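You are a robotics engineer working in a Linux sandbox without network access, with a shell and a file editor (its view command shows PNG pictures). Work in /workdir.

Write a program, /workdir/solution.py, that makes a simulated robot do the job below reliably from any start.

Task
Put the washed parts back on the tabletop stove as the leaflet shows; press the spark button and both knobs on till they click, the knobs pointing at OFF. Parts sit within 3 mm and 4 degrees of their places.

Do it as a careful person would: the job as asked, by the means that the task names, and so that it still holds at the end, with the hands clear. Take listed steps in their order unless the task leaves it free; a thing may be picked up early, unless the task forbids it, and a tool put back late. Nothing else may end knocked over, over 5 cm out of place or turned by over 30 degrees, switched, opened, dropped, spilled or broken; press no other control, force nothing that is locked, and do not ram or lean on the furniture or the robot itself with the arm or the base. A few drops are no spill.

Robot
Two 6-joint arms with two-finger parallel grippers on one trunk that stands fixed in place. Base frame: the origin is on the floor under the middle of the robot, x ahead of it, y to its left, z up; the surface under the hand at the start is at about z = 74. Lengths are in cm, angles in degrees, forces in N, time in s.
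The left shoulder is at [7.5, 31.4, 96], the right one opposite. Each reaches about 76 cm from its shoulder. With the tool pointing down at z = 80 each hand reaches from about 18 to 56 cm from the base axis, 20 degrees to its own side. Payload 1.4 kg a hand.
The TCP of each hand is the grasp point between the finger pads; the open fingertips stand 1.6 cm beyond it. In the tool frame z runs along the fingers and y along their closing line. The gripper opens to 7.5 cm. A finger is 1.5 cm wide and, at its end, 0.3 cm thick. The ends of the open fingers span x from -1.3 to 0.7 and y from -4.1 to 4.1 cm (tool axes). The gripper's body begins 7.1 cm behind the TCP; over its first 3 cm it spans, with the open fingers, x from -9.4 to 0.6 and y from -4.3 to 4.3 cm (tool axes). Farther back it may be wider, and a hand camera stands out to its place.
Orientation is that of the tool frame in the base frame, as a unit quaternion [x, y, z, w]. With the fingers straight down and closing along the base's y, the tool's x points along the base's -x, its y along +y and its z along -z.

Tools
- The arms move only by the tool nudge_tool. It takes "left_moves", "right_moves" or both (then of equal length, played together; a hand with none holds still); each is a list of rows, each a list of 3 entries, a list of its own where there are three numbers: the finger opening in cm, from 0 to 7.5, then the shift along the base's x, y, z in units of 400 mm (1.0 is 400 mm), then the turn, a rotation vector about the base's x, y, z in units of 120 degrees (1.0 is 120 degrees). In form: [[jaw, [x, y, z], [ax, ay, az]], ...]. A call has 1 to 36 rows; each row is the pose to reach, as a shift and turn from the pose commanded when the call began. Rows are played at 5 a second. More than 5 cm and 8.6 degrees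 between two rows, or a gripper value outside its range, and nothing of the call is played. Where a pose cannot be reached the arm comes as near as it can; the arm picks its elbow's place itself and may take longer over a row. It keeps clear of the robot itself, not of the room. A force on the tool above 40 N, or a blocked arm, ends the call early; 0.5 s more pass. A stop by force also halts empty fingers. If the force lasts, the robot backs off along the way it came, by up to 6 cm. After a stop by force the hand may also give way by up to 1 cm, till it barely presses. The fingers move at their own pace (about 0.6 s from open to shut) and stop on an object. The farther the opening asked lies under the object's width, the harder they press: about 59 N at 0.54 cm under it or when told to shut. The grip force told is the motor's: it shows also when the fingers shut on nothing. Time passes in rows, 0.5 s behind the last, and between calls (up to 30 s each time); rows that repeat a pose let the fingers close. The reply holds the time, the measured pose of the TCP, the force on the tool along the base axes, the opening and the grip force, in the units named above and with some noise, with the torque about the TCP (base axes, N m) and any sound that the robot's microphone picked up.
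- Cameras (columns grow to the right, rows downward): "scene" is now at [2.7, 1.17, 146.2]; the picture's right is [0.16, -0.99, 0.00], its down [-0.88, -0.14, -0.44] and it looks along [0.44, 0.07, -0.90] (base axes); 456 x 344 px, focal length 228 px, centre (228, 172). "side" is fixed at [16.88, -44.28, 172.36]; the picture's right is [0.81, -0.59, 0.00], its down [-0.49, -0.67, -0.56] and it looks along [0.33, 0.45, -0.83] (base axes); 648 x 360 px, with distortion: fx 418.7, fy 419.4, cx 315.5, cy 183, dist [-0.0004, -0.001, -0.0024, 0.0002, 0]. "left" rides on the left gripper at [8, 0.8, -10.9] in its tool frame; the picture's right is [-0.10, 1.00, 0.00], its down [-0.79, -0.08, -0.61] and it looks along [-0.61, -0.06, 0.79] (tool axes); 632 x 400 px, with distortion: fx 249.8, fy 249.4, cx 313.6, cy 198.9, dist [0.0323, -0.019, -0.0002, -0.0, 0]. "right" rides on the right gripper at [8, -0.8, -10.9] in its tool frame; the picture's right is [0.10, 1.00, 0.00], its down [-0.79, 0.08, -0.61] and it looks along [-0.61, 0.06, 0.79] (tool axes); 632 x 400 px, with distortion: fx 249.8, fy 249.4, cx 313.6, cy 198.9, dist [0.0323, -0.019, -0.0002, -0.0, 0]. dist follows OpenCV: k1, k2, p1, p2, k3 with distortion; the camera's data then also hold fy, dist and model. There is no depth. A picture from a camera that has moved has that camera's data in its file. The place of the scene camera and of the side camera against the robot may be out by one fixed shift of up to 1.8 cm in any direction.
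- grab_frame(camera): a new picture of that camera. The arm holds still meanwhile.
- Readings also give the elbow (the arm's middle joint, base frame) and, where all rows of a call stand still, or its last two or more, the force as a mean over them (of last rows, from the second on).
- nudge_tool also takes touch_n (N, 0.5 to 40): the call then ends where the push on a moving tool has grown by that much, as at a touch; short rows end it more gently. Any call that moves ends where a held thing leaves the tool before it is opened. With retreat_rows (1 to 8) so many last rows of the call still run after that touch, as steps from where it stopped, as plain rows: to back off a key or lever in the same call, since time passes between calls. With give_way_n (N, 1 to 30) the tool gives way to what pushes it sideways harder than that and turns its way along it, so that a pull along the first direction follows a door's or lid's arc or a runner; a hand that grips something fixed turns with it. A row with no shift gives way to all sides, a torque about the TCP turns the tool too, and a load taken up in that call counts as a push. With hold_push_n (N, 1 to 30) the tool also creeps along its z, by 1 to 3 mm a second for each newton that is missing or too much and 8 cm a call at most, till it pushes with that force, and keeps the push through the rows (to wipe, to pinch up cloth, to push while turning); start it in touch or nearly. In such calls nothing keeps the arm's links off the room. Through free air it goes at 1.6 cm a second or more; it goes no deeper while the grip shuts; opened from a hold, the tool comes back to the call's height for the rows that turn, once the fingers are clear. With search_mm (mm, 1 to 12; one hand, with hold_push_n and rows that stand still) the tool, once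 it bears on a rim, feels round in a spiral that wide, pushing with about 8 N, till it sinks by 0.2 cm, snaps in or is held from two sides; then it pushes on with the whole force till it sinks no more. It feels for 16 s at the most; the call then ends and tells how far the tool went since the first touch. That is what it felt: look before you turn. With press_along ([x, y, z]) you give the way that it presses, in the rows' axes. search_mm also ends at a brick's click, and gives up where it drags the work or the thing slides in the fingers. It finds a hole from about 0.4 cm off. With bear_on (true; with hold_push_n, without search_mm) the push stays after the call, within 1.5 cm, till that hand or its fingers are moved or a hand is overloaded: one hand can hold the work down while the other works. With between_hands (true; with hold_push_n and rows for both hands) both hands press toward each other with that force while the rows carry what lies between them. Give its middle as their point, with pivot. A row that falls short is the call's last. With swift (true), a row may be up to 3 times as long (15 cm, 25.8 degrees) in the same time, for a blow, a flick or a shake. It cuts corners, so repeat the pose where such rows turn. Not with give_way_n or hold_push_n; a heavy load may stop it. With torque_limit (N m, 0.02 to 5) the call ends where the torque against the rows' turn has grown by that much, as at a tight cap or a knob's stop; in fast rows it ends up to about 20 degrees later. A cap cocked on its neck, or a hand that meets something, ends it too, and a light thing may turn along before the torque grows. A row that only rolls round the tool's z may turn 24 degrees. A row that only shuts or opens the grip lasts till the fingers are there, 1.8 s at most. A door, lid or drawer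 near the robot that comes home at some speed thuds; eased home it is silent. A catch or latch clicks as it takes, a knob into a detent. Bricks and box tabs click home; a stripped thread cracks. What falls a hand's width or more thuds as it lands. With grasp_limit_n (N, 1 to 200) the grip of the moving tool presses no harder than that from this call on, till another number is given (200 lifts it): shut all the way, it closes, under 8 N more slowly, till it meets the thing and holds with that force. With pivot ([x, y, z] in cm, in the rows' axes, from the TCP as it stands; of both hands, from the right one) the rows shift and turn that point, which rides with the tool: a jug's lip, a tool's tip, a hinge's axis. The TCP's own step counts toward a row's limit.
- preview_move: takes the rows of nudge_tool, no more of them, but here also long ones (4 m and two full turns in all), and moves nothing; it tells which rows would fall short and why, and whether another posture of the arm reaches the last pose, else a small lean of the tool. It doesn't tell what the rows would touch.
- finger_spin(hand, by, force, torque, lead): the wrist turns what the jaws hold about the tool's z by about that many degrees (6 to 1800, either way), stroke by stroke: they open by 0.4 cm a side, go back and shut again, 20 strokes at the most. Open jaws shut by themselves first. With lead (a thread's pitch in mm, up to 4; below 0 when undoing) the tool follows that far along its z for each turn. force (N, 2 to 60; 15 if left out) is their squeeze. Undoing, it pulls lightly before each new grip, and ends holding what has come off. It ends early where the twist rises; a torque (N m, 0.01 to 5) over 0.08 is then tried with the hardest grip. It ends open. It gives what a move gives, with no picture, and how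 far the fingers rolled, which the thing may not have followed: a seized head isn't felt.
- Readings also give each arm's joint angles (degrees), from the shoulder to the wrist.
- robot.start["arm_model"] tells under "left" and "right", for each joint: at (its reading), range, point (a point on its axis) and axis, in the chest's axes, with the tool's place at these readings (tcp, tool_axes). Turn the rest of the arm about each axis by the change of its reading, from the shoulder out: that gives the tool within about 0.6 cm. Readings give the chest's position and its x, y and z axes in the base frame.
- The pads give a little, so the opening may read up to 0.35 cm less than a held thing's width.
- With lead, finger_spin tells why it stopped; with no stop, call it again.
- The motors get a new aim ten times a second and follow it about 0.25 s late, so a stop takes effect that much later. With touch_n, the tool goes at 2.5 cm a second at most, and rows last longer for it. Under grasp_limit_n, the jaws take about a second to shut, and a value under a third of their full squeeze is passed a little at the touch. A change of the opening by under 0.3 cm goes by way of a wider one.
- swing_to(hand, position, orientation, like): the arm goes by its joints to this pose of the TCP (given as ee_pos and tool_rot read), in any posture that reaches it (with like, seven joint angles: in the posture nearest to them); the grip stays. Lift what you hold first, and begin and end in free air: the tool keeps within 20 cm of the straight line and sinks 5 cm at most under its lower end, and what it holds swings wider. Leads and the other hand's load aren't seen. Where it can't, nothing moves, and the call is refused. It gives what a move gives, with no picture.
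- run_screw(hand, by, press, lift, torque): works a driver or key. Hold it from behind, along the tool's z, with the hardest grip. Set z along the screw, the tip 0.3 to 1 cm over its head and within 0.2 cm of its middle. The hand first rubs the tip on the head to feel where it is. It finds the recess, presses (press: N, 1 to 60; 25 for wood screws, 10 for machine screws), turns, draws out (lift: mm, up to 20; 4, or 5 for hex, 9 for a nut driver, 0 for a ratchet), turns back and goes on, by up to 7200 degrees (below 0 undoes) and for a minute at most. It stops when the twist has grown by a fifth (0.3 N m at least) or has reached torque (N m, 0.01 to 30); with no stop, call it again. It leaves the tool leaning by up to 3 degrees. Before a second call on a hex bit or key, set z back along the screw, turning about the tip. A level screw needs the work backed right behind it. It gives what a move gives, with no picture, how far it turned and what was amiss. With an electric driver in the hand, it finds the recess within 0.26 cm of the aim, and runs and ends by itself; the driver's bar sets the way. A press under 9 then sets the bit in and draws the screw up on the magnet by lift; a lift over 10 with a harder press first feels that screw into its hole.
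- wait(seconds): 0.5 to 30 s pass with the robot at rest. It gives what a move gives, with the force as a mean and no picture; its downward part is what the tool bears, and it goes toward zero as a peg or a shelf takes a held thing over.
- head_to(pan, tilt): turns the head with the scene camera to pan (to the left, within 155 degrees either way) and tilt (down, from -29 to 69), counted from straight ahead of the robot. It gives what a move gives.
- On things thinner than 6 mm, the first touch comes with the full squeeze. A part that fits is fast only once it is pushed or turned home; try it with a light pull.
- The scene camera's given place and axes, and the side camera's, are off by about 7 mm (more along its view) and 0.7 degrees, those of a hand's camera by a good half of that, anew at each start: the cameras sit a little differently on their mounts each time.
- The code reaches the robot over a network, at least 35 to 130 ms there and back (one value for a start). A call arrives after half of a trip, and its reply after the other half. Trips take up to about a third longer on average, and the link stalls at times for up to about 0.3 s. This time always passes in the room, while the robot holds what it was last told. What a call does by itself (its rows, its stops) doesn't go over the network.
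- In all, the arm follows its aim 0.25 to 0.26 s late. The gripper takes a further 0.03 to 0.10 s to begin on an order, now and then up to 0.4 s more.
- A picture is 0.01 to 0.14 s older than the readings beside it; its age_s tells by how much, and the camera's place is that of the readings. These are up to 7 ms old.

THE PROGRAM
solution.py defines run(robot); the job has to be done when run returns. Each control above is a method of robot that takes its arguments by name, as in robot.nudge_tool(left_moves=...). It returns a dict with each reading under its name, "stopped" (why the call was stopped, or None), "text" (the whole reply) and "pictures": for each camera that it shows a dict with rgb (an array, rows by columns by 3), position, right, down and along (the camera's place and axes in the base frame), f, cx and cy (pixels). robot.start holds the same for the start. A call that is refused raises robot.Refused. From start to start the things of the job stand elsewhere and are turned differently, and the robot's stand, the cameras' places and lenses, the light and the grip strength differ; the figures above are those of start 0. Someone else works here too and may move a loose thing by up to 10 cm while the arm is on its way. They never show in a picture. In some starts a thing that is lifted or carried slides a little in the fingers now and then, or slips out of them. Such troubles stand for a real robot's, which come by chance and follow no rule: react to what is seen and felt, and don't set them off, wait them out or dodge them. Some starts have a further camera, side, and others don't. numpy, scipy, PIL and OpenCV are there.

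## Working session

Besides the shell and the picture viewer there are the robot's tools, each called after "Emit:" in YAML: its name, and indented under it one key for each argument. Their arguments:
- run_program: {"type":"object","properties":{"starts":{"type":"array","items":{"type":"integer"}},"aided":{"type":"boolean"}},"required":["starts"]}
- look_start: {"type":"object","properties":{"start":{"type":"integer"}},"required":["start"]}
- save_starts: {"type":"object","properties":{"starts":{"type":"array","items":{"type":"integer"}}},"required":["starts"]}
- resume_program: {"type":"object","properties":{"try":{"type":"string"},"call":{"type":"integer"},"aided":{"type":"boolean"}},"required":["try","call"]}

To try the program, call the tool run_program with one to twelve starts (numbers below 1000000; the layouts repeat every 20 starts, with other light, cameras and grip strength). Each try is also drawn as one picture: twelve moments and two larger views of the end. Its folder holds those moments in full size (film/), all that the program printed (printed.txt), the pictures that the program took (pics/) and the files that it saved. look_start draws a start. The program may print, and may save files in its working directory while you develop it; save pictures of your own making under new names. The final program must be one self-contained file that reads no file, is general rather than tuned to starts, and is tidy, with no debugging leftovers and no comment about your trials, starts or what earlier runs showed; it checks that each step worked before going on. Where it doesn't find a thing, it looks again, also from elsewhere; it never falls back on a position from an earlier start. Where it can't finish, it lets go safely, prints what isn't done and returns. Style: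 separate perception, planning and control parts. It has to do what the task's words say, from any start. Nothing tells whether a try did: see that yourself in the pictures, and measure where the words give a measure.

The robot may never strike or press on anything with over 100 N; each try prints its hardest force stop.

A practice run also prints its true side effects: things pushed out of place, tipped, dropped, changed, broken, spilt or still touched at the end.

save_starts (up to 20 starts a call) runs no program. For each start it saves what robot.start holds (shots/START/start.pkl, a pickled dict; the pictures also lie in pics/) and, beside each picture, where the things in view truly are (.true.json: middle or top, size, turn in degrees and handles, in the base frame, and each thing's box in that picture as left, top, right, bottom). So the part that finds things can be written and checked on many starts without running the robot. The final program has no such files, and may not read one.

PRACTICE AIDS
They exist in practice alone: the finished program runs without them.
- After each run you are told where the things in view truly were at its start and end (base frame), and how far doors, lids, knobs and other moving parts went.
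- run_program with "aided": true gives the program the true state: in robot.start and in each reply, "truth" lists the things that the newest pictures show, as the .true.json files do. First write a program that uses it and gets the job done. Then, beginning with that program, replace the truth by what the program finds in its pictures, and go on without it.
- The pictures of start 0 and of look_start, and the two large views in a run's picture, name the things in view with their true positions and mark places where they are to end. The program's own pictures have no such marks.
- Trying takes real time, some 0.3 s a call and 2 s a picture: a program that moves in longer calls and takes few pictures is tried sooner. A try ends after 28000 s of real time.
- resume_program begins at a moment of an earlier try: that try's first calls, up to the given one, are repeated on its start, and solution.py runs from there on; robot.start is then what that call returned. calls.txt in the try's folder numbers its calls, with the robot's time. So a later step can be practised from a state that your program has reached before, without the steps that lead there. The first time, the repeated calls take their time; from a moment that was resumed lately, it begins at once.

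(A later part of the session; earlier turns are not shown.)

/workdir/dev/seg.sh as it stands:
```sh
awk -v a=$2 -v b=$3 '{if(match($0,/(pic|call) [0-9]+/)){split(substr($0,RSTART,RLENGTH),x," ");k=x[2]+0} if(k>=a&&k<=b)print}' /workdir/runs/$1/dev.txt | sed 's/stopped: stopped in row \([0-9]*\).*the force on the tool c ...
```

Emit:
run_program:
  starts: [50,70,90,110,60,68,69,71,72,73,74,75]
  aided: true

```text
start 50: the program ran to its end; ended at 654 s after 337 calls; force stops 0; side effects: none; picture: runs/021_start50/film.png
truly, at the start (base frame, cm): tabletop stove middle [50.7, 8.0, 78.3], turned -90.0 degrees; drip pan middle [61.9, 48.2, 75.3], turned -89.0 degrees; pan support middle [42.6, 48.0, 77.3], turned -89.0 degrees; large burner head middle [66.0, 33.5, 75.7], turned -89.0 degrees; large flame ring middle [52.2, -17.0, 75.2], turned -122.0 degrees; large burner cap middle [48.0, 33.3, 75.3], turned -89.0 degrees; drip pan middle [73.1, -30.2, 75.1], turned -151.0 degrees; pan support middle [41.4, -33.9, 77.3], turned -87.0 degrees; small burner head middle [68.5, -3.5, 75.1], turned -5.0 degrees; small flame ring middle [57.0, 33.4, 75.2], turned -89.0 degrees; small burner cap middle [43.3, -16.4, 75.3], turned -46.0 degrees; stove knob middle [39.0, 33.3, 76.0], turned -89.0 degrees; stove knob middle [33.7, -22.9, 76.0], turned -74.0 degrees; spark button middle [50.8, -25.8, 75.6], turned -87.0 degrees; teal draining board middle [52.4, 42.4, 74.3], turned -89.0 degrees; green draining board middle [50.9, -27.6, 74.3], turned -87.0 degrees
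truly, at the end (base frame, cm): tabletop stove middle [50.6, 8.0, 78.3], turned -90.0 degrees; drip pan middle [54.1, 17.6, 81.3], turned -87.0 degrees; pan support middle [42.6, 48.0, 77.3], turned -89.0 degrees; large burner head middle [54.0, 17.5, 82.5], turned -91.0 degrees; large flame ring middle [52.2, -17.0, 75.2], turned -122.0 degrees; large burner cap middle [48.0, 33.3, 75.3], turned -89.0 degrees; drip pan middle [54.8, 0.8, 81.9], turned 124.0 degrees; pan support middle [60.8, -24.0, 77.3], turned -1.0 degrees; small burner head middle [35.6, -39.0, 75.7], turned 78.0 degrees; small flame ring middle [57.0, 33.4, 75.2], turned -89.0 degrees; small burner cap middle [43.3, -16.4, 75.3], turned -46.0 degrees; stove knob middle [39.0, 33.3, 76.0], turned -89.0 degrees; stove knob middle [33.7, -22.9, 76.0], turned -74.0 degrees; spark button middle [50.8, -25.8, 75.6], turned -87.0 degrees; teal draining board middle [52.4, 42.4, 74.3], turned -89.0 degrees; green draining board middle [50.9, -27.6, 74.3], turned -87.0 degrees
[185] the small burner head is not where it was; trying again
[199] the right hand did not get through; trying again
[200] a move was refused: row 1 steps farther than a row can; nothing moved; trying again
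[223] the stove is not where it was; trying again
[231] the stove is not where it was; trying again
[254] the stove is not where it was; trying again
[262] the stove is not where it was; trying again
[314] the right small burner head does not sit right; trying again
[327] the stove is not where it was; trying again
[337] Not done: right small burner head, left large flame ring, right small flame ring, left large burner cap, right small burner cap, left pan support, right pan support, left stove knob, right stove knob, spark button.

start 70: the program ran to its end; ended at 825 s after 459 calls; force stops 0; side effects: none; picture: runs/021_start70/film.png
truly, at the start (base frame, cm): tabletop stove middle [50.7, 8.0, 78.3], turned -90.0 degrees; drip pan middle [61.9, 48.2, 75.3], turned -89.0 degrees; pan support middle [42.6, 48.0, 77.3], turned -89.0 degrees; large burner head middle [66.0, 33.5, 75.7], turned -89.0 degrees; large flame ring middle [52.2, -17.0, 75.2], turned -122.0 degrees; large burner cap middle [48.0, 33.3, 75.3], turned -89.0 degrees; drip pan middle [73.1, -30.2, 75.1], turned -151.0 degrees; pan support middle [41.4, -33.9, 77.3], turned -87.0 degrees; small burner head middle [68.5, -3.5, 75.1], turned -5.0 degrees; small flame ring middle [57.0, 33.4, 75.2], turned -89.0 degrees; small burner cap middle [43.3, -16.4, 75.3], turned -46.0 degrees; stove knob middle [39.0, 33.3, 76.0], turned -89.0 degrees; stove knob middle [33.7, -22.9, 76.0], turned -74.0 degrees; spark button middle [50.8, -25.8, 75.6], turned -87.0 degrees; green draining board middle [50.9, -27.6, 74.3], turned -87.0 degrees; teal draining board middle [52.4, 42.4, 74.3], turned -89.0 degrees
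truly, at the end (base frame, cm): tabletop stove middle [50.7, 8.0, 78.3], turned -90.0 degrees; drip pan middle [54.0, 17.5, 81.3], turned -86.0 degrees; pan support middle [54.1, 17.5, 83.6], turned 180.0 degrees; large burner head middle [54.0, 17.5, 82.5], turned -90.0 degrees; large flame ring middle [54.0, 17.5, 83.6], turned -3.0 degrees; large burner cap middle [54.0, 17.5, 84.4], turned -150.0 degrees; drip pan middle [54.0, -1.6, 81.3], turned -112.0 degrees; pan support middle [54.0, -1.6, 83.6], turned 0.0 degrees; small burner head middle [54.0, -1.5, 82.5], turned -4.0 degrees; small flame ring middle [54.0, -1.4, 83.6], turned -109.0 degrees; small burner cap middle [54.0, -1.4, 84.4], turned -36.0 degrees; stove knob middle [41.2, 17.5, 82.0], turned -88.0 degrees; stove knob middle [41.2, -1.5, 82.0], turned -92.0 degrees; spark button middle [41.2, 8.0, 81.6], turned -37.0 degrees; teal draining board middle [52.4, 42.4, 74.3], turned -89.0 degrees; green draining board middle [50.9, -27.6, 74.3], turned -87.0 degrees
[201] the small burner head is not where it was; trying again
[460] All parts are in their places.

start 90: the program ran to its end; ended at 770 s after 465 calls; force stops 0; side effects: none; picture: runs/021_start90/film.png
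truly, at the start (base frame, cm): tabletop stove middle [50.7, 8.0, 78.3], turned -90.0 degrees; drip pan middle [61.9, 48.2, 75.3], turned -89.0 degrees; pan support middle [42.6, 48.0, 77.3], turned -89.0 degrees; large burner head middle [66.0, 33.5, 75.7], turned -89.0 degrees; large flame ring middle [52.2, -17.0, 75.2], turned -122.0 degrees; large burner cap middle [48.0, 33.3, 75.3], turned -89.0 degrees; drip pan middle [73.1, -30.2, 75.1], turned -151.0 degrees; pan support middle [41.4, -33.9, 77.3], turned -87.0 degrees; small burner head middle [68.5, -3.5, 75.1], turned -5.0 degrees; small flame ring middle [57.0, 33.4, 75.2], turned -89.0 degrees; small burner cap middle [43.3, -16.4, 75.3], turned -46.0 degrees; stove knob middle [39.0, 33.3, 76.0], turned -89.0 degrees; stove knob middle [33.7, -22.9, 76.0], turned -74.0 degrees; spark button middle [50.8, -25.8, 75.6], turned -87.0 degrees; teal draining board middle [52.4, 42.4, 74.3], turned -89.0 degrees; green draining board middle [50.9, -27.6, 74.3], turned -87.0 degrees
truly, at the end (base frame, cm): tabletop stove middle [50.7, 8.0, 78.3], turned -90.0 degrees; drip pan middle [53.9, 17.5, 81.3], turned -83.0 degrees; pan support middle [54.0, 17.4, 83.6], turned 180.0 degrees; large burner head middle [54.0, 17.5, 82.5], turned -89.0 degrees; large flame ring middle [54.0, 17.4, 83.6], turned -22.0 degrees; large burner cap middle [54.0, 17.5, 84.4], turned -149.0 degrees; drip pan middle [53.9, -1.5, 81.3], turned -167.0 degrees; pan support middle [53.9, -1.6, 83.6], turned 90.0 degrees; small burner head middle [53.9, -1.5, 82.5], turned -4.0 degrees; small flame ring middle [53.9, -1.4, 83.6], turned -118.0 degrees; small burner cap middle [53.9, -1.4, 84.4], turned -34.0 degrees;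 stove knob middle [41.2, 17.5, 82.0], turned -88.0 degrees; stove knob middle [41.2, -1.5, 82.0], turned -92.0 degrees; spark button middle [41.2, 8.0, 81.6], turned -36.0 degrees; teal draining board middle [52.4, 42.4, 74.3], turned -89.0 degrees; green draining board middle [50.9, -27.6, 74.3], turned -87.0 degrees
[188] the small burner head cannot be taken as planned; trying again
[189] the small burner head is out of reach; trying again
[359] the pan support is not where it was; trying again
[466] All parts are in their places.

start 110: the program ran to its end; ended at 1107 s after 585 calls; force stops 0; side effects: none; picture: runs/021_start110/film.png
truly, at the start (base frame, cm): tabletop stove middle [50.6, 8.0, 78.3], turned -90.0 degrees; drip pan middle [61.8, 48.2, 75.3], turned -89.0 degrees; pan support middle [42.5, 48.0, 77.3], turned -89.0 degrees; large burner head middle [66.0, 33.5, 75.7], turned -89.0 degrees; large flame ring middle [52.2, -16.9, 75.2], turned -122.0 degrees; large burner cap middle [48.0, 33.4, 75.3], turned -89.0 degrees; drip pan middle [73.1, -30.2, 75.1], turned -151.0 degrees; pan support middle [41.5, -33.9, 77.3], turned -87.0 degrees; small burner head middle [68.5, -3.5, 75.1], turned -5.0 degrees; small flame ring middle [57.0, 33.4, 75.2], turned -89.0 degrees; small burner cap middle [43.3, -16.4, 75.3], turned -46.0 degrees; stove knob middle [39.0, 33.3, 76.0], turned -89.0 degrees; stove knob middle [33.7, -22.9, 76.0], turned -74.0 degrees; spark button middle [50.8, -25.8, 75.6], turned -87.0 degrees; teal draining board middle [52.4, 42.4, 74.3], turned -89.0 degrees; green draining board middle [50.9, -27.6, 74.3], turned -87.0 degrees
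truly, at the end (base frame, cm): tabletop stove middle [50.6, 8.0, 78.3], turned -90.0 degrees; drip pan middle [54.0, 17.6, 81.3], turned -83.0 degrees; pan support middle [54.1, 17.5, 83.6], turned -90.0 degrees; large burner head middle [54.0, 17.5, 82.5], turned -89.0 degrees; large flame ring middle [54.0, 17.4, 83.6], turned -112.0 degrees; large burner cap middle [54.0, 17.4, 84.4], turned -149.0 degrees; drip pan middle [54.0, -1.4, 81.3], turned -105.0 degrees; pan support middle [53.9, -1.5, 83.6], turned 0.0 degrees; small burner head middle [53.9, -1.5, 82.5], turned 46.0 degrees; small flame ring middle [53.9, -1.4, 83.6], turned -119.0 degrees; small burner cap middle [53.9, -1.4, 84.4], turned -55.0 degrees; stove knob middle [41.2, 17.5, 82.0], turned -89.0 degrees; stove knob middle [41.2, -1.5, 82.0], turned -91.0 degrees; spark button middle [41.2, 8.0, 81.6], turned -36.0 degrees; teal draining board middle [52.4, 42.4, 74.3], turned -89.0 degrees; green draining board middle [50.9, -27.6, 74.3], turned -87.0 degrees
[197] the small burner head is not where it was; trying again
[202] the small burner head is not where it was; trying again
[205] the small burner head is out of reach; trying again
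[210] the small burner head is not where it was; trying again
[213] the small burner head is out of reach; trying again
[218] the small burner head is not where it was; trying again
[276] the small burner head has slipped from the fingers; trying again
[431] the pan support has slipped from the fingers; trying again
[445] the pan support has slipped from the fingers; trying again
[586] All parts are in their places.

start 60: the program ran to its end; ended at 588 s after 359 calls; force stops 0; side effects: none; picture: runs/021_start60/film.png
truly, at the start (base frame, cm): tabletop stove middle [43.8, 12.5, 78.3], turned -90.0 degrees; drip pan middle [55.5, 53.6, 75.3], turned -92.0 degrees; pan support middle [36.3, 54.3, 77.3], turned -92.0 degrees; large burner head middle [59.0, 38.7, 75.7], turned -92.0 degrees; large flame ring middle [51.5, -36.5, 75.1], turned 146.0 degrees; large burner cap middle [41.0, 39.4, 75.3], turned -92.0 degrees; drip pan middle [65.2, -30.0, 75.2], turned -91.0 degrees; pan support middle [34.8, -32.9, 77.3], turned 81.0 degrees; small burner head middle [64.4, -13.6, 75.5], turned 126.0 degrees; small flame ring middle [50.0, 39.1, 75.2], turned -92.0 degrees; small burner cap middle [49.8, -26.1, 75.3], turned -145.0 degrees; stove knob middle [33.4, 36.7, 76.0], turned 76.0 degrees; stove knob middle [29.1, -17.6, 76.0], turned -71.0 degrees; spark button middle [49.2, -19.7, 75.6], turned -35.0 degrees; green draining board middle [46.1, -22.2, 74.3], turned -90.0 degrees; teal draining board middle [45.9, 48.2, 74.3], turned -92.0 degrees
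truly, at the end (base frame, cm): tabletop stove middle [43.8, 12.5, 78.3], turned -90.0 degrees; drip pan middle [47.2, 21.9, 81.3], turned -84.0 degrees; pan support middle [47.1, 21.9, 83.6], turned 180.0 degrees; large burner head middle [47.2, 22.0, 82.5], turned -112.0 degrees; large flame ring middle [47.2, 21.9, 83.6], turned -114.0 degrees; large burner cap middle [47.2, 21.9, 84.4], turned -111.0 degrees; drip pan middle [47.2, 3.0, 81.3], turned -24.0 degrees; pan support middle [47.1, 3.0, 83.6], turned 90.0 degrees; small burner head middle [47.2, 3.0, 82.5], turned 147.0 degrees; small flame ring middle [47.1, 3.0, 83.6], turned -132.0 degrees; small burner cap middle [47.2, 2.9, 84.4], turned -114.0 degrees; stove knob middle [34.4, 22.0, 82.0], turned -89.0 degrees; stove knob middle [34.3, 3.0, 82.0], turned -91.0 degrees; spark button middle [34.4, 12.5, 81.6], turned 5.0 degrees; teal draining board middle [45.9, 48.2, 74.3], turned -92.0 degrees; green draining board middle [46.1, -22.2, 74.3], turned -90.0 degrees
[360] All parts are in their places.

start 68: the program ran to its end; ended at 618 s after 364 calls; force stops 0; side effects: none; picture: runs/021_start68/film.png
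truly, at the start (base frame, cm): tabletop stove middle [40.7, 8.0, 78.3], turned -90.0 degrees; drip pan middle [50.6, 48.9, 75.3], turned -90.0 degrees; pan support middle [31.3, 48.9, 77.3], turned -90.0 degrees; large burner head middle [54.6, 34.2, 75.7], turned -90.0 degrees; large flame ring middle [43.0, -38.9, 75.2], turned 28.0 degrees; large burner cap middle [36.6, 34.2, 75.3], turned -90.0 degrees; drip pan middle [60.1, -35.0, 75.2], turned -61.0 degrees; pan support middle [28.7, -29.4, 77.3], turned -6.0 degrees; small burner head middle [58.4, -17.4, 75.7], turned -176.0 degrees; small flame ring middle [45.6, 34.2, 75.2], turned -90.0 degrees; small burner cap middle [46.1, -22.5, 75.3], turned -83.0 degrees; stove knob middle [24.0, 35.0, 76.0], turned 66.0 degrees; stove knob middle [38.2, -14.9, 76.0], turned -120.0 degrees; spark button middle [41.1, -30.0, 75.6], turned 102.0 degrees; green draining board middle [41.1, -27.2, 74.3], turned -90.0 degrees; teal draining board middle [41.1, 43.2, 74.3], turned -90.0 degrees
truly, at the end (base frame, cm): tabletop stove middle [40.7, 8.0, 78.3], turned -90.0 degrees; drip pan middle [44.0, 17.5, 81.3], turned -125.0 degrees; pan support middle [44.1, 17.4, 83.6], turned -180.0 degrees; large burner head middle [44.0, 17.5, 82.5], turned -111.0 degrees; large flame ring middle [44.0, 17.5, 83.6], turned 118.0 degrees; large burner cap middle [44.0, 17.4, 84.4], turned -111.0 degrees; drip pan middle [43.9, -1.5, 81.3], turned -74.0 degrees; pan support middle [43.9, -1.5, 83.6], turned 0.0 degrees; small burner head middle [44.0, -1.5, 82.5], turned -146.0 degrees; small flame ring middle [44.0, -1.5, 83.6], turned -141.0 degrees; small burner cap middle [44.0, -1.6, 84.4], turned -53.0 degrees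; stove knob middle [31.2, 17.5, 82.0], turned -88.0 degrees; stove knob middle [31.2, -1.5, 82.0], turned -92.0 degrees; spark button middle [31.2, 8.0, 81.6], turned 161.0 degrees; teal draining board middle [41.1, 43.2, 74.3], turned -90.0 degrees; green draining board middle [41.1, -27.2, 74.3], turned -90.0 degrees
[365] All parts are in their places.

start 69: the program ran to its end; ended at 582 s after 353 calls; force stops 0; side effects: none; picture: runs/021_start69/film.png
truly, at the start (base frame, cm): tabletop stove middle [45.7, 2.4, 78.3], turned -91.0 degrees; drip pan middle [55.6, 43.9, 75.3], turned -90.0 degrees; pan support middle [36.3, 43.9, 77.3], turned -90.0 degrees; large burner head middle [59.6, 29.2, 75.7], turned -90.0 degrees; large flame ring middle [50.6, -23.2, 75.2], turned -90.0 degrees; large burner cap middle [41.6, 29.2, 75.3], turned -90.0 degrees; drip pan middle [60.1, -46.2, 75.3], turned 173.0 degrees; pan support middle [35.6, -47.1, 77.2], turned 174.0 degrees; small burner head middle [70.6, -27.8, 75.1], turned 163.0 degrees; small flame ring middle [50.6, 29.2, 75.2], turned -90.0 degrees; small burner cap middle [39.7, -27.1, 75.3], turned 87.0 degrees; stove knob middle [33.2, 31.0, 76.0], turned 5.0 degrees; stove knob middle [31.0, -25.6, 76.0], turned -64.0 degrees; spark button middle [49.0, -30.7, 75.6], turned 0.0 degrees; green draining board middle [46.1, -32.2, 74.3], turned -90.0 degrees; teal draining board middle [46.1, 38.2, 74.3], turned -90.0 degrees
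truly, at the end (base frame, cm): tabletop stove middle [45.7, 2.4, 78.3], turned -91.0 degrees; drip pan middle [49.2, 11.8, 81.3], turned -110.0 degrees; pan support middle [49.2, 11.8, 83.6], turned 179.0 degrees; large burner head middle [49.2, 11.9, 82.5], turned -111.0 degrees; large flame ring middle [49.2, 11.9, 83.6], turned 49.0 degrees; large burner cap middle [49.2, 11.9, 84.4], turned -111.0 degrees; drip pan middle [48.9, -7.2, 81.3], turned 169.0 degrees; pan support middle [48.9, -7.1, 83.6], turned -91.0 degrees; small burner head middle [48.8, -7.2, 82.5], turned -168.0 degrees; small flame ring middle [48.9, -7.1, 83.6], turned -131.0 degrees; small burner cap middle [48.8, -7.2, 84.4], turned 107.0 degrees; stove knob middle [36.4, 12.1, 82.0], turned -90.0 degrees; stove knob middle [36.0, -6.9, 82.0], turned -93.0 degrees; spark button middle [36.2, 2.6, 81.6], turned 49.0 degrees; teal draining board middle [46.1, 38.2, 74.3], turned -90.0 degrees; green draining board middle [46.1, -32.2, 74.3], turned -90.0 degrees
[354] All parts are in their places.

start 71: the program ran to its end; ended at 645 s after 388 calls; force stops 0; side effects: none; picture: runs/021_start71/film.png
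truly, at the start (base frame, cm): tabletop stove middle [40.7, 8.0, 78.3], turned -90.0 degrees; drip pan middle [51.6, 48.0, 75.3], turned -92.0 degrees; pan support middle [32.3, 48.7, 77.3], turned -92.0 degrees; large burner head middle [55.1, 33.2, 75.7], turned -92.0 degrees; large flame ring middle [45.6, -18.2, 75.2], turned -90.0 degrees; large burner cap middle [37.1, 33.8, 75.3], turned -92.0 degrees; drip pan middle [58.8, -33.7, 75.3], turned -156.0 degrees; pan support middle [31.3, -32.9, 77.3], turned -90.0 degrees; small burner head middle [43.0, -34.4, 75.7], turned 94.0 degrees; small flame ring middle [46.1, 33.5, 75.2], turned -92.0 degrees; small burner cap middle [60.5, -20.3, 74.7], turned 1.0 degrees; stove knob middle [24.6, 31.0, 76.0], turned 147.0 degrees; stove knob middle [28.8, -14.5, 76.0], turned 97.0 degrees; spark button middle [44.9, -29.3, 75.6], turned 71.0 degrees; green draining board middle [41.1, -27.2, 74.3], turned -90.0 degrees; teal draining board middle [41.9, 42.7, 74.3], turned -92.0 degrees
truly, at the end (base frame, cm): tabletop stove middle [40.6, 8.0, 78.3], turned -90.0 degrees; drip pan middle [44.1, 17.5, 81.3], turned -112.0 degrees; pan support middle [44.1, 17.5, 83.6], turned 180.0 degrees; large burner head middle [44.0, 17.5, 82.5], turned -115.0 degrees; large flame ring middle [44.0, 17.5, 83.6], turned -21.0 degrees; large burner cap middle [44.0, 17.5, 84.4], turned -122.0 degrees; drip pan middle [43.9, -1.5, 81.3], turned -164.0 degrees; pan support middle [44.0, -1.5, 83.6], turned 0.0 degrees; small burner head middle [44.0, -1.4, 82.5], turned -166.0 degrees; small flame ring middle [44.1, -1.5, 83.6], turned -142.0 degrees; small burner cap middle [44.1, -1.6, 84.4], turned 30.0 degrees; stove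 knob middle [31.2, 17.5, 82.0], turned -89.0 degrees; stove knob middle [31.2, -1.5, 82.0], turned -89.0 degrees; spark button middle [31.2, 8.0, 81.6], turned 130.0 degrees; teal draining board middle [41.9, 42.7, 74.3], turned -92.0 degrees; green draining board middle [41.1, -27.2, 74.3], turned -90.0 degrees
[118] the small burner head has slipped from the fingers; trying again
[389] All parts are in their places.

start 72: the program ran to its end; ended at 592 s after 371 calls; force stops 0; side effects: none; picture: runs/021_start72/film.png
truly, at the start (base frame, cm): tabletop stove middle [50.7, 18.0, 78.3], turned -90.0 degrees; drip pan middle [60.6, 58.9, 75.3], turned -90.0 degrees; pan support middle [41.3, 58.9, 77.3], turned -90.0 degrees; large burner head middle [64.6, 44.2, 75.7], turned -90.0 degrees; large flame ring middle [54.3, -6.5, 75.2], turned 69.0 degrees; large burner cap middle [46.6, 44.2, 75.3], turned -90.0 degrees; drip pan middle [65.2, -30.5, 75.3], turned -16.0 degrees; pan support middle [39.9, -31.8, 77.2], turned 80.0 degrees; small burner head middle [67.2, -17.2, 75.7], turned 27.0 degrees; small flame ring middle [55.6, 44.2, 75.2], turned -90.0 degrees; small burner cap middle [44.0, -11.0, 75.3], turned 135.0 degrees; stove knob middle [37.6, 44.2, 76.0], turned -90.0 degrees; stove knob middle [35.9, -5.9, 76.0], turned 25.0 degrees; spark button middle [43.9, -17.7, 75.6], turned -58.0 degrees; teal draining board middle [51.1, 53.2, 74.3], turned -90.0 degrees; green draining board middle [51.1, -17.2, 74.3], turned -90.0 degrees
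truly, at the end (base frame, cm): tabletop stove middle [50.7, 18.0, 78.3], turned -90.0 degrees; drip pan middle [54.0, 27.5, 81.3], turned -89.0 degrees; pan support middle [54.1, 27.4, 83.6], turned -180.0 degrees; large burner head middle [54.0, 27.5, 82.5], turned -90.0 degrees; large flame ring middle [54.0, 27.5, 83.6], turned 90.0 degrees; large burner cap middle [54.0, 27.5, 84.4], turned -109.0 degrees; drip pan middle [54.0, 8.4, 81.3], turned 41.0 degrees; pan support middle [54.0, 8.4, 83.6], turned -180.0 degrees; small burner head middle [54.0, 8.6, 82.5], turned 57.0 degrees; small flame ring middle [54.0, 8.6, 83.6], turned -129.0 degrees; small burner cap middle [54.0, 8.5, 84.4], turned 156.0 degrees; stove knob middle [41.2, 27.5, 82.0], turned -89.0 degrees; stove knob middle [41.2, 8.5, 82.0], turned -91.0 degrees; spark button middle [41.2, 18.0, 81.6], turned -7.0 degrees; teal draining board middle [51.1, 53.2, 74.3], turned -90.0 degrees
[372] All parts are in their places.

start 73: the program ran to its end; ended at 564 s after 355 calls; force stops 0; side effects: none; picture: runs/021_start73/film.png
truly, at the start (base frame, cm): tabletop stove middle [35.7, 3.0, 78.3], turned -90.0 degrees; drip pan middle [46.9, 44.0, 75.3], turned -89.0 degrees; pan support middle [27.6, 43.6, 77.3], turned -89.0 degrees; large burner head middle [51.2, 29.4, 75.7], turned -89.0 degrees; large flame ring middle [29.1, -24.2, 75.2], turned -125.0 degrees; large burner cap middle [33.2, 29.0, 75.3], turned -89.0 degrees; drip pan middle [44.2, -39.2, 75.3], turned -92.0 degrees; pan support middle [27.8, -46.8, 77.3], turned 84.0 degrees; small burner head middle [57.6, -36.0, 75.1], turned 126.0 degrees; small flame ring middle [42.2, 29.2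, 75.2], turned -89.0 degrees; small burner cap middle [21.3, -20.2, 75.3], turned 79.0 degrees; stove knob middle [24.5, 31.6, 76.0], turned -10.0 degrees; stove knob middle [21.0, -26.9, 76.0], turned -72.0 degrees; spark button middle [34.9, -31.4, 75.6], turned -92.0 degrees; green draining board middle [34.9, -33.2, 74.3], turned -92.0 degrees; teal draining board middle [37.5, 38.1, 74.3], turned -89.0 degrees
truly, at the end (base frame, cm): tabletop stove middle [35.6, 3.0, 78.3], turned -90.0 degrees; drip pan middle [38.9, 12.5, 81.3], turned -141.0 degrees; pan support middle [39.0, 12.6, 83.6], turned 180.0 degrees; large burner head middle [39.0, 12.5, 82.5], turned -129.0 degrees; large flame ring middle [39.0, 12.5, 83.6], turned -135.0 degrees; large burner cap middle [39.0, 12.5, 84.4], turned -119.0 degrees; drip pan middle [38.9, -6.6, 81.3], turned -40.0 degrees; pan support middle [39.0, -6.7, 83.6], turned 180.0 degrees; small burner head middle [39.0, -6.5, 82.5], turned 175.0 degrees; small flame ring middle [38.9, -6.5, 83.6], turned -139.0 degrees; small burner cap middle [39.0, -6.5, 84.4], turned -142.0 degrees; stove knob middle [26.2, 12.5, 82.0], turned -89.0 degrees; stove knob middle [26.2, -6.5, 82.0], turned -90.0 degrees; spark button middle [26.2, 3.0, 81.6], turned -43.0 degrees; teal draining board middle [37.5, 38.1, 74.3], turned -89.0 degrees; green draining board middle [34.9, -33.2, 74.3], turned -92.0 degrees
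[356] All parts are in their places.

start 74: the program ran to its end; ended at 638 s after 384 calls; force stops 0; side effects: none; picture: runs/021_start74/film.png
truly, at the start (base frame, cm): tabletop stove middle [45.6, 8.0, 78.3], turned -90.0 degrees; drip pan middle [55.6, 48.9, 75.3], turned -90.0 degrees; pan support middle [36.3, 48.9, 77.3], turned -90.0 degrees; large burner head middle [59.6, 34.2, 75.7], turned -90.0 degrees; large flame ring middle [50.8, -16.8, 75.2], turned -18.0 degrees; large burner cap middle [41.6, 34.2, 75.3], turned -90.0 degrees; drip pan middle [58.5, -34.4, 75.3], turned -13.0 degrees; pan support middle [34.7, -36.6, 77.3], turned 16.0 degrees; small burner head middle [64.9, -18.4, 75.5], turned -46.0 degrees; small flame ring middle [50.6, 34.2, 75.2], turned -90.0 degrees; small burner cap middle [41.6, -18.2, 75.3], turned -90.0 degrees; stove knob middle [28.9, 36.0, 76.0], turned 167.0 degrees; stove knob middle [34.4, -16.7, 76.0], turned 18.0 degrees; spark button middle [46.1, -25.4, 75.6], turned -90.0 degrees; green draining board middle [46.1, -27.2, 74.3], turned -90.0 degrees; teal draining board middle [46.1, 43.2, 74.3], turned -90.0 degrees
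truly, at the end (base frame, cm): tabletop stove middle [45.6, 8.0, 78.3], turned -90.0 degrees; drip pan middle [49.1, 17.6, 81.3], turned -168.0 degrees; pan support middle [49.0, 17.5, 83.6], turned 180.0 degrees; large burner head middle [49.0, 17.6, 82.5], turned -110.0 degrees; large flame ring middle [49.0, 17.5, 83.6], turned 102.0 degrees; large burner cap middle [49.0, 17.5, 84.4], turned -120.0 degrees; drip pan middle [48.9, -1.6, 81.3], turned 26.0 degrees; pan support middle [49.0, -1.4, 83.6], turned 90.0 degrees; small burner head middle [49.0, -1.4, 82.5], turned -26.0 degrees; small flame ring middle [49.0, -1.5, 83.6], turned -140.0 degrees; small burner cap middle [49.0, -1.5, 84.4], turned -80.0 degrees; stove knob middle [36.2, 17.5, 82.0], turned -89.0 degrees; stove knob middle [36.2, -1.5, 82.0], turned -90.0 degrees; spark button middle [36.2, 8.0, 81.6], turned -50.0 degrees; teal draining board middle [46.1, 43.2, 74.3], turned -90.0 degrees; green draining board middle [46.1, -27.2, 74.3], turned -90.0 degrees
[385] All parts are in their places.

start 75: the program ran to its end; ended at 626 s after 410 calls; force stops 0; side effects: none; picture: runs/021_start75/film.png
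truly, at the start (base frame, cm): tabletop stove middle [45.6, 8.0, 78.3], turned -90.0 degrees; drip pan middle [55.6, 48.9, 75.3], turned -90.0 degrees; pan support middle [36.3, 48.9, 77.3], turned -90.0 degrees; large burner head middle [59.6, 34.2, 75.7], turned -90.0 degrees; large flame ring middle [50.6, -18.2, 75.2], turned -90.0 degrees; large burner cap middle [41.6, 34.2, 75.3], turned -90.0 degrees; drip pan middle [54.0, -37.7, 75.3], turned 10.0 degrees; pan support middle [36.3, -32.9, 77.3], turned -90.0 degrees; small burner head middle [69.3, -30.0, 75.1], turned 126.0 degrees; small flame ring middle [50.6, 34.2, 75.2], turned -90.0 degrees; small burner cap middle [41.6, -18.2, 75.3], turned -90.0 degrees; stove knob middle [33.1, 36.7, 76.0], turned 137.0 degrees; stove knob middle [27.9, -19.1, 75.9], turned 14.0 degrees; spark button middle [36.5, -20.8, 75.6], turned -16.0 degrees; green draining board middle [46.1, -27.2, 74.3], turned -90.0 degrees; teal draining board middle [46.1, 43.2, 74.3], turned -90.0 degrees
truly, at the end (base frame, cm): tabletop stove middle [45.6, 8.0, 78.3], turned -90.0 degrees; drip pan middle [49.0, 17.6, 81.3], turned -156.0 degrees; pan support middle [49.0, 17.5, 83.6], turned -180.0 degrees; large burner head middle [49.0, 17.6, 82.5], turned -70.0 degrees; large flame ring middle [49.0, 17.5, 83.6], turned 0.0 degrees; large burner cap middle [49.0, 17.6, 84.4], turned -120.0 degrees; drip pan middle [49.0, -1.5, 81.3], turned 15.0 degrees; pan support middle [49.0, -1.4, 83.6], turned 0.0 degrees; small burner head middle [49.0, -1.4, 82.5], turned 156.0 degrees; small flame ring middle [49.0, -1.4, 83.6], turned -130.0 degrees; small burner cap middle [49.0, -1.4, 84.4], turned -79.0 degrees; stove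 knob middle [36.2, 17.5, 82.0], turned -89.0 degrees; stove knob middle [36.2, -1.5, 82.0], turned -91.0 degrees; spark button middle [36.2, 8.0, 81.6], turned 24.0 degrees; teal draining board middle [46.1, 43.2, 74.3], turned -90.0 degrees; green draining board middle [46.1, -27.2, 74.3], turned -90.0 degrees
[96] the large burner head has slipped from the fingers; trying again
[411] All parts are in their places.
```

```bash
cd /workdir && wc -l src/*.py && ls runs | tail -15 && sh dev/seg.sh 021_start50 160 235
```

```text
   122 src/a_geometry.py
   181 src/b_shapes.py
   268 src/c_models.py
   128 src/d_arm.py
   269 src/e_vision.py
   233 src/f1_scene.py
   156 src/f2_search.py
   342 src/g_planning.py
   108 src/h_control.py
   415 src/i_job.py
  2222 total
019_start62
020_start22
020_start42
021_start110
021_start50
021_start60
021_start68
021_start69
021_start70
021_start71
021_start72
021_start73
021_start74
021_start75
021_start90
pic 161 r 0.76/1335 | n support 0.95,0.95/1407 [ 0.1  0.0 -0.0 |-0.01  0.00 -0.00] at 70.40 -3.72 84.81 l59.1 y-133.9 TRUE [69.0, -0.9] y15.0 t59 z76.9 
pic 163 r 0.76/1133 | n support 0.93,0.93/1407 [ 0.0  0.0 -0.0 |-0.00  0.00 -0.00] at 70.35 -3.31 82.17 l59.4 y-133.7 TRUE [69.0, -0.5] y16.0 t59 z74.2 
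pic 165 r 0.77/1137 | n support 0.94,0.94/1406 [ 0.0  0.1  0.0 | 0.00  0.00 -0.00] at 70.35 -3.40 82.11 l59.5 y-134.3 TRUE [69.0, -0.6] y15.0 t59 z74.2 
pic 167 r 0.77/1124 | n support 0.94,0.94/1406 [-0.0  0.0 -0.0 |-0.00 -0.00 -0.00] at 70.34 -3.31 82.32 l60.0 y-134.4 TRUE [68.9, -0.5] y16.0 t60 z74.3 
pic 170 r 0.85/937 | n support 0.94,0.94/1144 [ 0.0  0.0  0.0 |-0.01  0.00 -0.00] at 70.38 -3.37 80.36 l60.0 y-135.0 TRUE [69.0, -0.5] y15.0 t60 z72.4 
   LOSE small burner head [68.8 -4.3 73.9] 4
   call 172 right {'touch_n': 12} F [1.3, 1.1, -1.7] w 0.55 
   call 173 right {'touch_n': 12} F [1.8, 1.6, -3.9] w 0.55 
   travel miss [-1.3  1.0 -3.0 |-0.32 -0.28  0.66] slack 11.77
pic 176 r 0.85/1195 | n support 0.95,0.95/1406 [ 0.0  0.0 -0.0 | 0.01  0.01 -0.01] at 60.56 -25.01 76.97 l1.5 y-138.1 TRUE [60.7, -24.3] y-2.0 t1 z76.7 
   call 177 right {'touch_n': 8} F [1.8, -0.2, -1.9] w 0.55 
   jaws 2.37 -> 2.38
pic 180 r 0.92/1370 | n support 0.98,0.98/1348 [-0.0  0.1 -1.7 | 0.03 -0.27 -0.01] at 60.68 -24.65 74.59 l0.1 y-136.7 TRUE [60.8, -24.0] y-1.0 t0 z74.6 
pic 182 r 0.85/1269
     admit small burner head m1.48 at 71.3 -12.6 74.0 l0 TRUE [71.3, -11.7] y7.0 t0 z74.0
== right small burner head right cost 9.9 lean 47 twist 10 from [ 71.3 -12.6  74. ] direct
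pic 184 r 0.38/48 | rner head 0.30,0.32/391 [ 0.0  0.0  0.0 | 0.00  0.00  0.00] at 71.28 -12.64 74.05 l0.1 y-0.0 TRUE [71.3, -11.7] y7.0 t0 z74.0 NOT THERE
   LOSE small burner head [ 71.3 -12.6  74. ] 11
!!!! the small burner head is not where it was; trying again
pic 187 r 0.73/668 DIS
     admit small burner head m1.46 at 71.5 -12.5 74.0 l0 TRUE [71.3, -11.7] y7.0 t0 z74.0
== right small burner head right cost 11.5 lean 50 twist 10 from [ 71.5 -12.5  74. ] direct
pic 189 r 0.91/40 | rner head 0.88,0.88/463 [-0.1 -0.0 -0.0 |-0.07 -0.20 -0.07] at 71.41 -12.70 73.94 l0.2 y-0.0 TRUE [71.3, -11.7] y7.0 t0 z74.0 
pic 191 r 0.49/16 | rner head 0.83,0.83/399 [ 0.0  0.1 -0.0 | 0.08 -0.03  0.12] at 71.49 -12.73 74.05 l0.1 y-0.0 TRUE [71.3, -11.7] y7.0 t0 z74.0 
   call 192 right {'touch_n': 10} F [-1.2, -0.5, 0.3] w 6.08 
pic 193 r 0.00/0 | rner head 0.87,0.87/358 [-0.1  0.0 -0.0 |-0.04  0.05 -0.03] at 71.45 -12.68 74.02 l0.2 y-0.0 TRUE [71.3, -11.7] y7.0 t0 z74.0 
   jaws 0.0 -> 4.19
pic 197 r 0.00/0 | rner head 0.93,0.93/305 [-0.0  0.1 -0.0 | 0.12 -0.03  0.09] at 71.44 -12.68 76.18 l0.7 y10.0 TRUE [71.1, -11.8] y6.0 t1 z76.0 
!!!! the right hand did not get through; trying again
!!!! a move was refused: row 1 steps farther than a row can; nothing moved; trying again
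pic 202 r 0.64/1070 | rner head 0.84,0.86/307 [ 0.5 -0.1 -0.0 |-0.03 -0.03 -0.01] at 42.29 -7.20 82.61 l3.5 y57.4 TRUE [42.4, -6.0] y53.0 t2 z82.8 
pic 204 r 0.54/1125 DIS | rner head 0.87,0.87/308 [ 0.0 -0.0 -0.0 |-0.03 -0.04  0.00] at 42.59 -6.43 82.74 l1.2 y57.2 TRUE [42.8, -5.3] y53.0 t1 z83.0 
   call 205 right {'touch_n': 8} F [0.4, -0.1, 0.0] w 4.19 
   jaws 6.1 -> 6.09
pic 208 r 0.63/2076 | rner head 0.91,0.91/465 [-0.4  0.1  0.0 | 0.11  0.94  0.06] at 42.73 -5.88 80.66 l0.4 y56.4 TRUE [42.5, -5.5] y53.0 t0 z80.6 
== right small burner head left cost 2.8 lean 30 twist -100 from [42.7 -5.9 80.7] direct
pic 212 l 0.45/1545 DIS | rner head 0.79,0.80/428 [ 0.1 -0.1  0.0 |-0.13 -0.22 -0.05] at 42.60 -6.10 80.61 l0.3 y56.4 TRUE [42.5, -5.5] y53.0 t0 z80.6 
pic 214 l 0.46/1388 DIS | rner head 0.84,0.84/423 [ 0.1 -0.2  0.0 |-0.01  0.02  0.02] at 42.60 -6.08 80.64 l0.3 y56.4 TRUE [42.5, -5.5] y53.0 t0 z80.6 
   call 215 left {'touch_n': 10} F [0.5, -1.2, -0.6] w 6.05 
pic 216 l 0.46/1360 DIS | rner head 0.85,0.85/387 [ 0.0  0.1 -0.0 | 0.02  0.04  0.07] at 42.62 -6.03 80.71 l0.2 y56.4 TRUE [42.5, -5.5] y53.0 t0 z80.6 
   jaws 0.0 -> 4.19
pic 220 l 0.44/1349 DIS | rner head 0.90,0.90/332 [-0.0  0.0 -0.0 |-0.10  0.03 -0.09] at 42.54 -6.07 82.94 l0.2 y-43.6 TRUE [42.4, -5.5] y53.0 t0 z82.8 
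pic 222 l 0.47/1525 DIS | rner head 0.86,0.86/332 [ 0.1  0.0 -0.0 | 0.00 -0.00 -0.00] at 54.11 -2.26 86.82 l0.4 y-31.4 TRUE [53.9, -1.5] y65.0 t1 z86.7 
!!!! the stove is not where it was; trying again
pic 230 l 0.38/1314 DIS | rner head 0.85,0.85/332 [-0.0  0.1  0.0 |-0.01  0.00  0.00] at 54.38 -1.82 86.89 l0.1 y-50.6 TRUE [54.2, -1.0] y46.0 t0 z86.8 
!!!! the stove is not where it was; trying again
```

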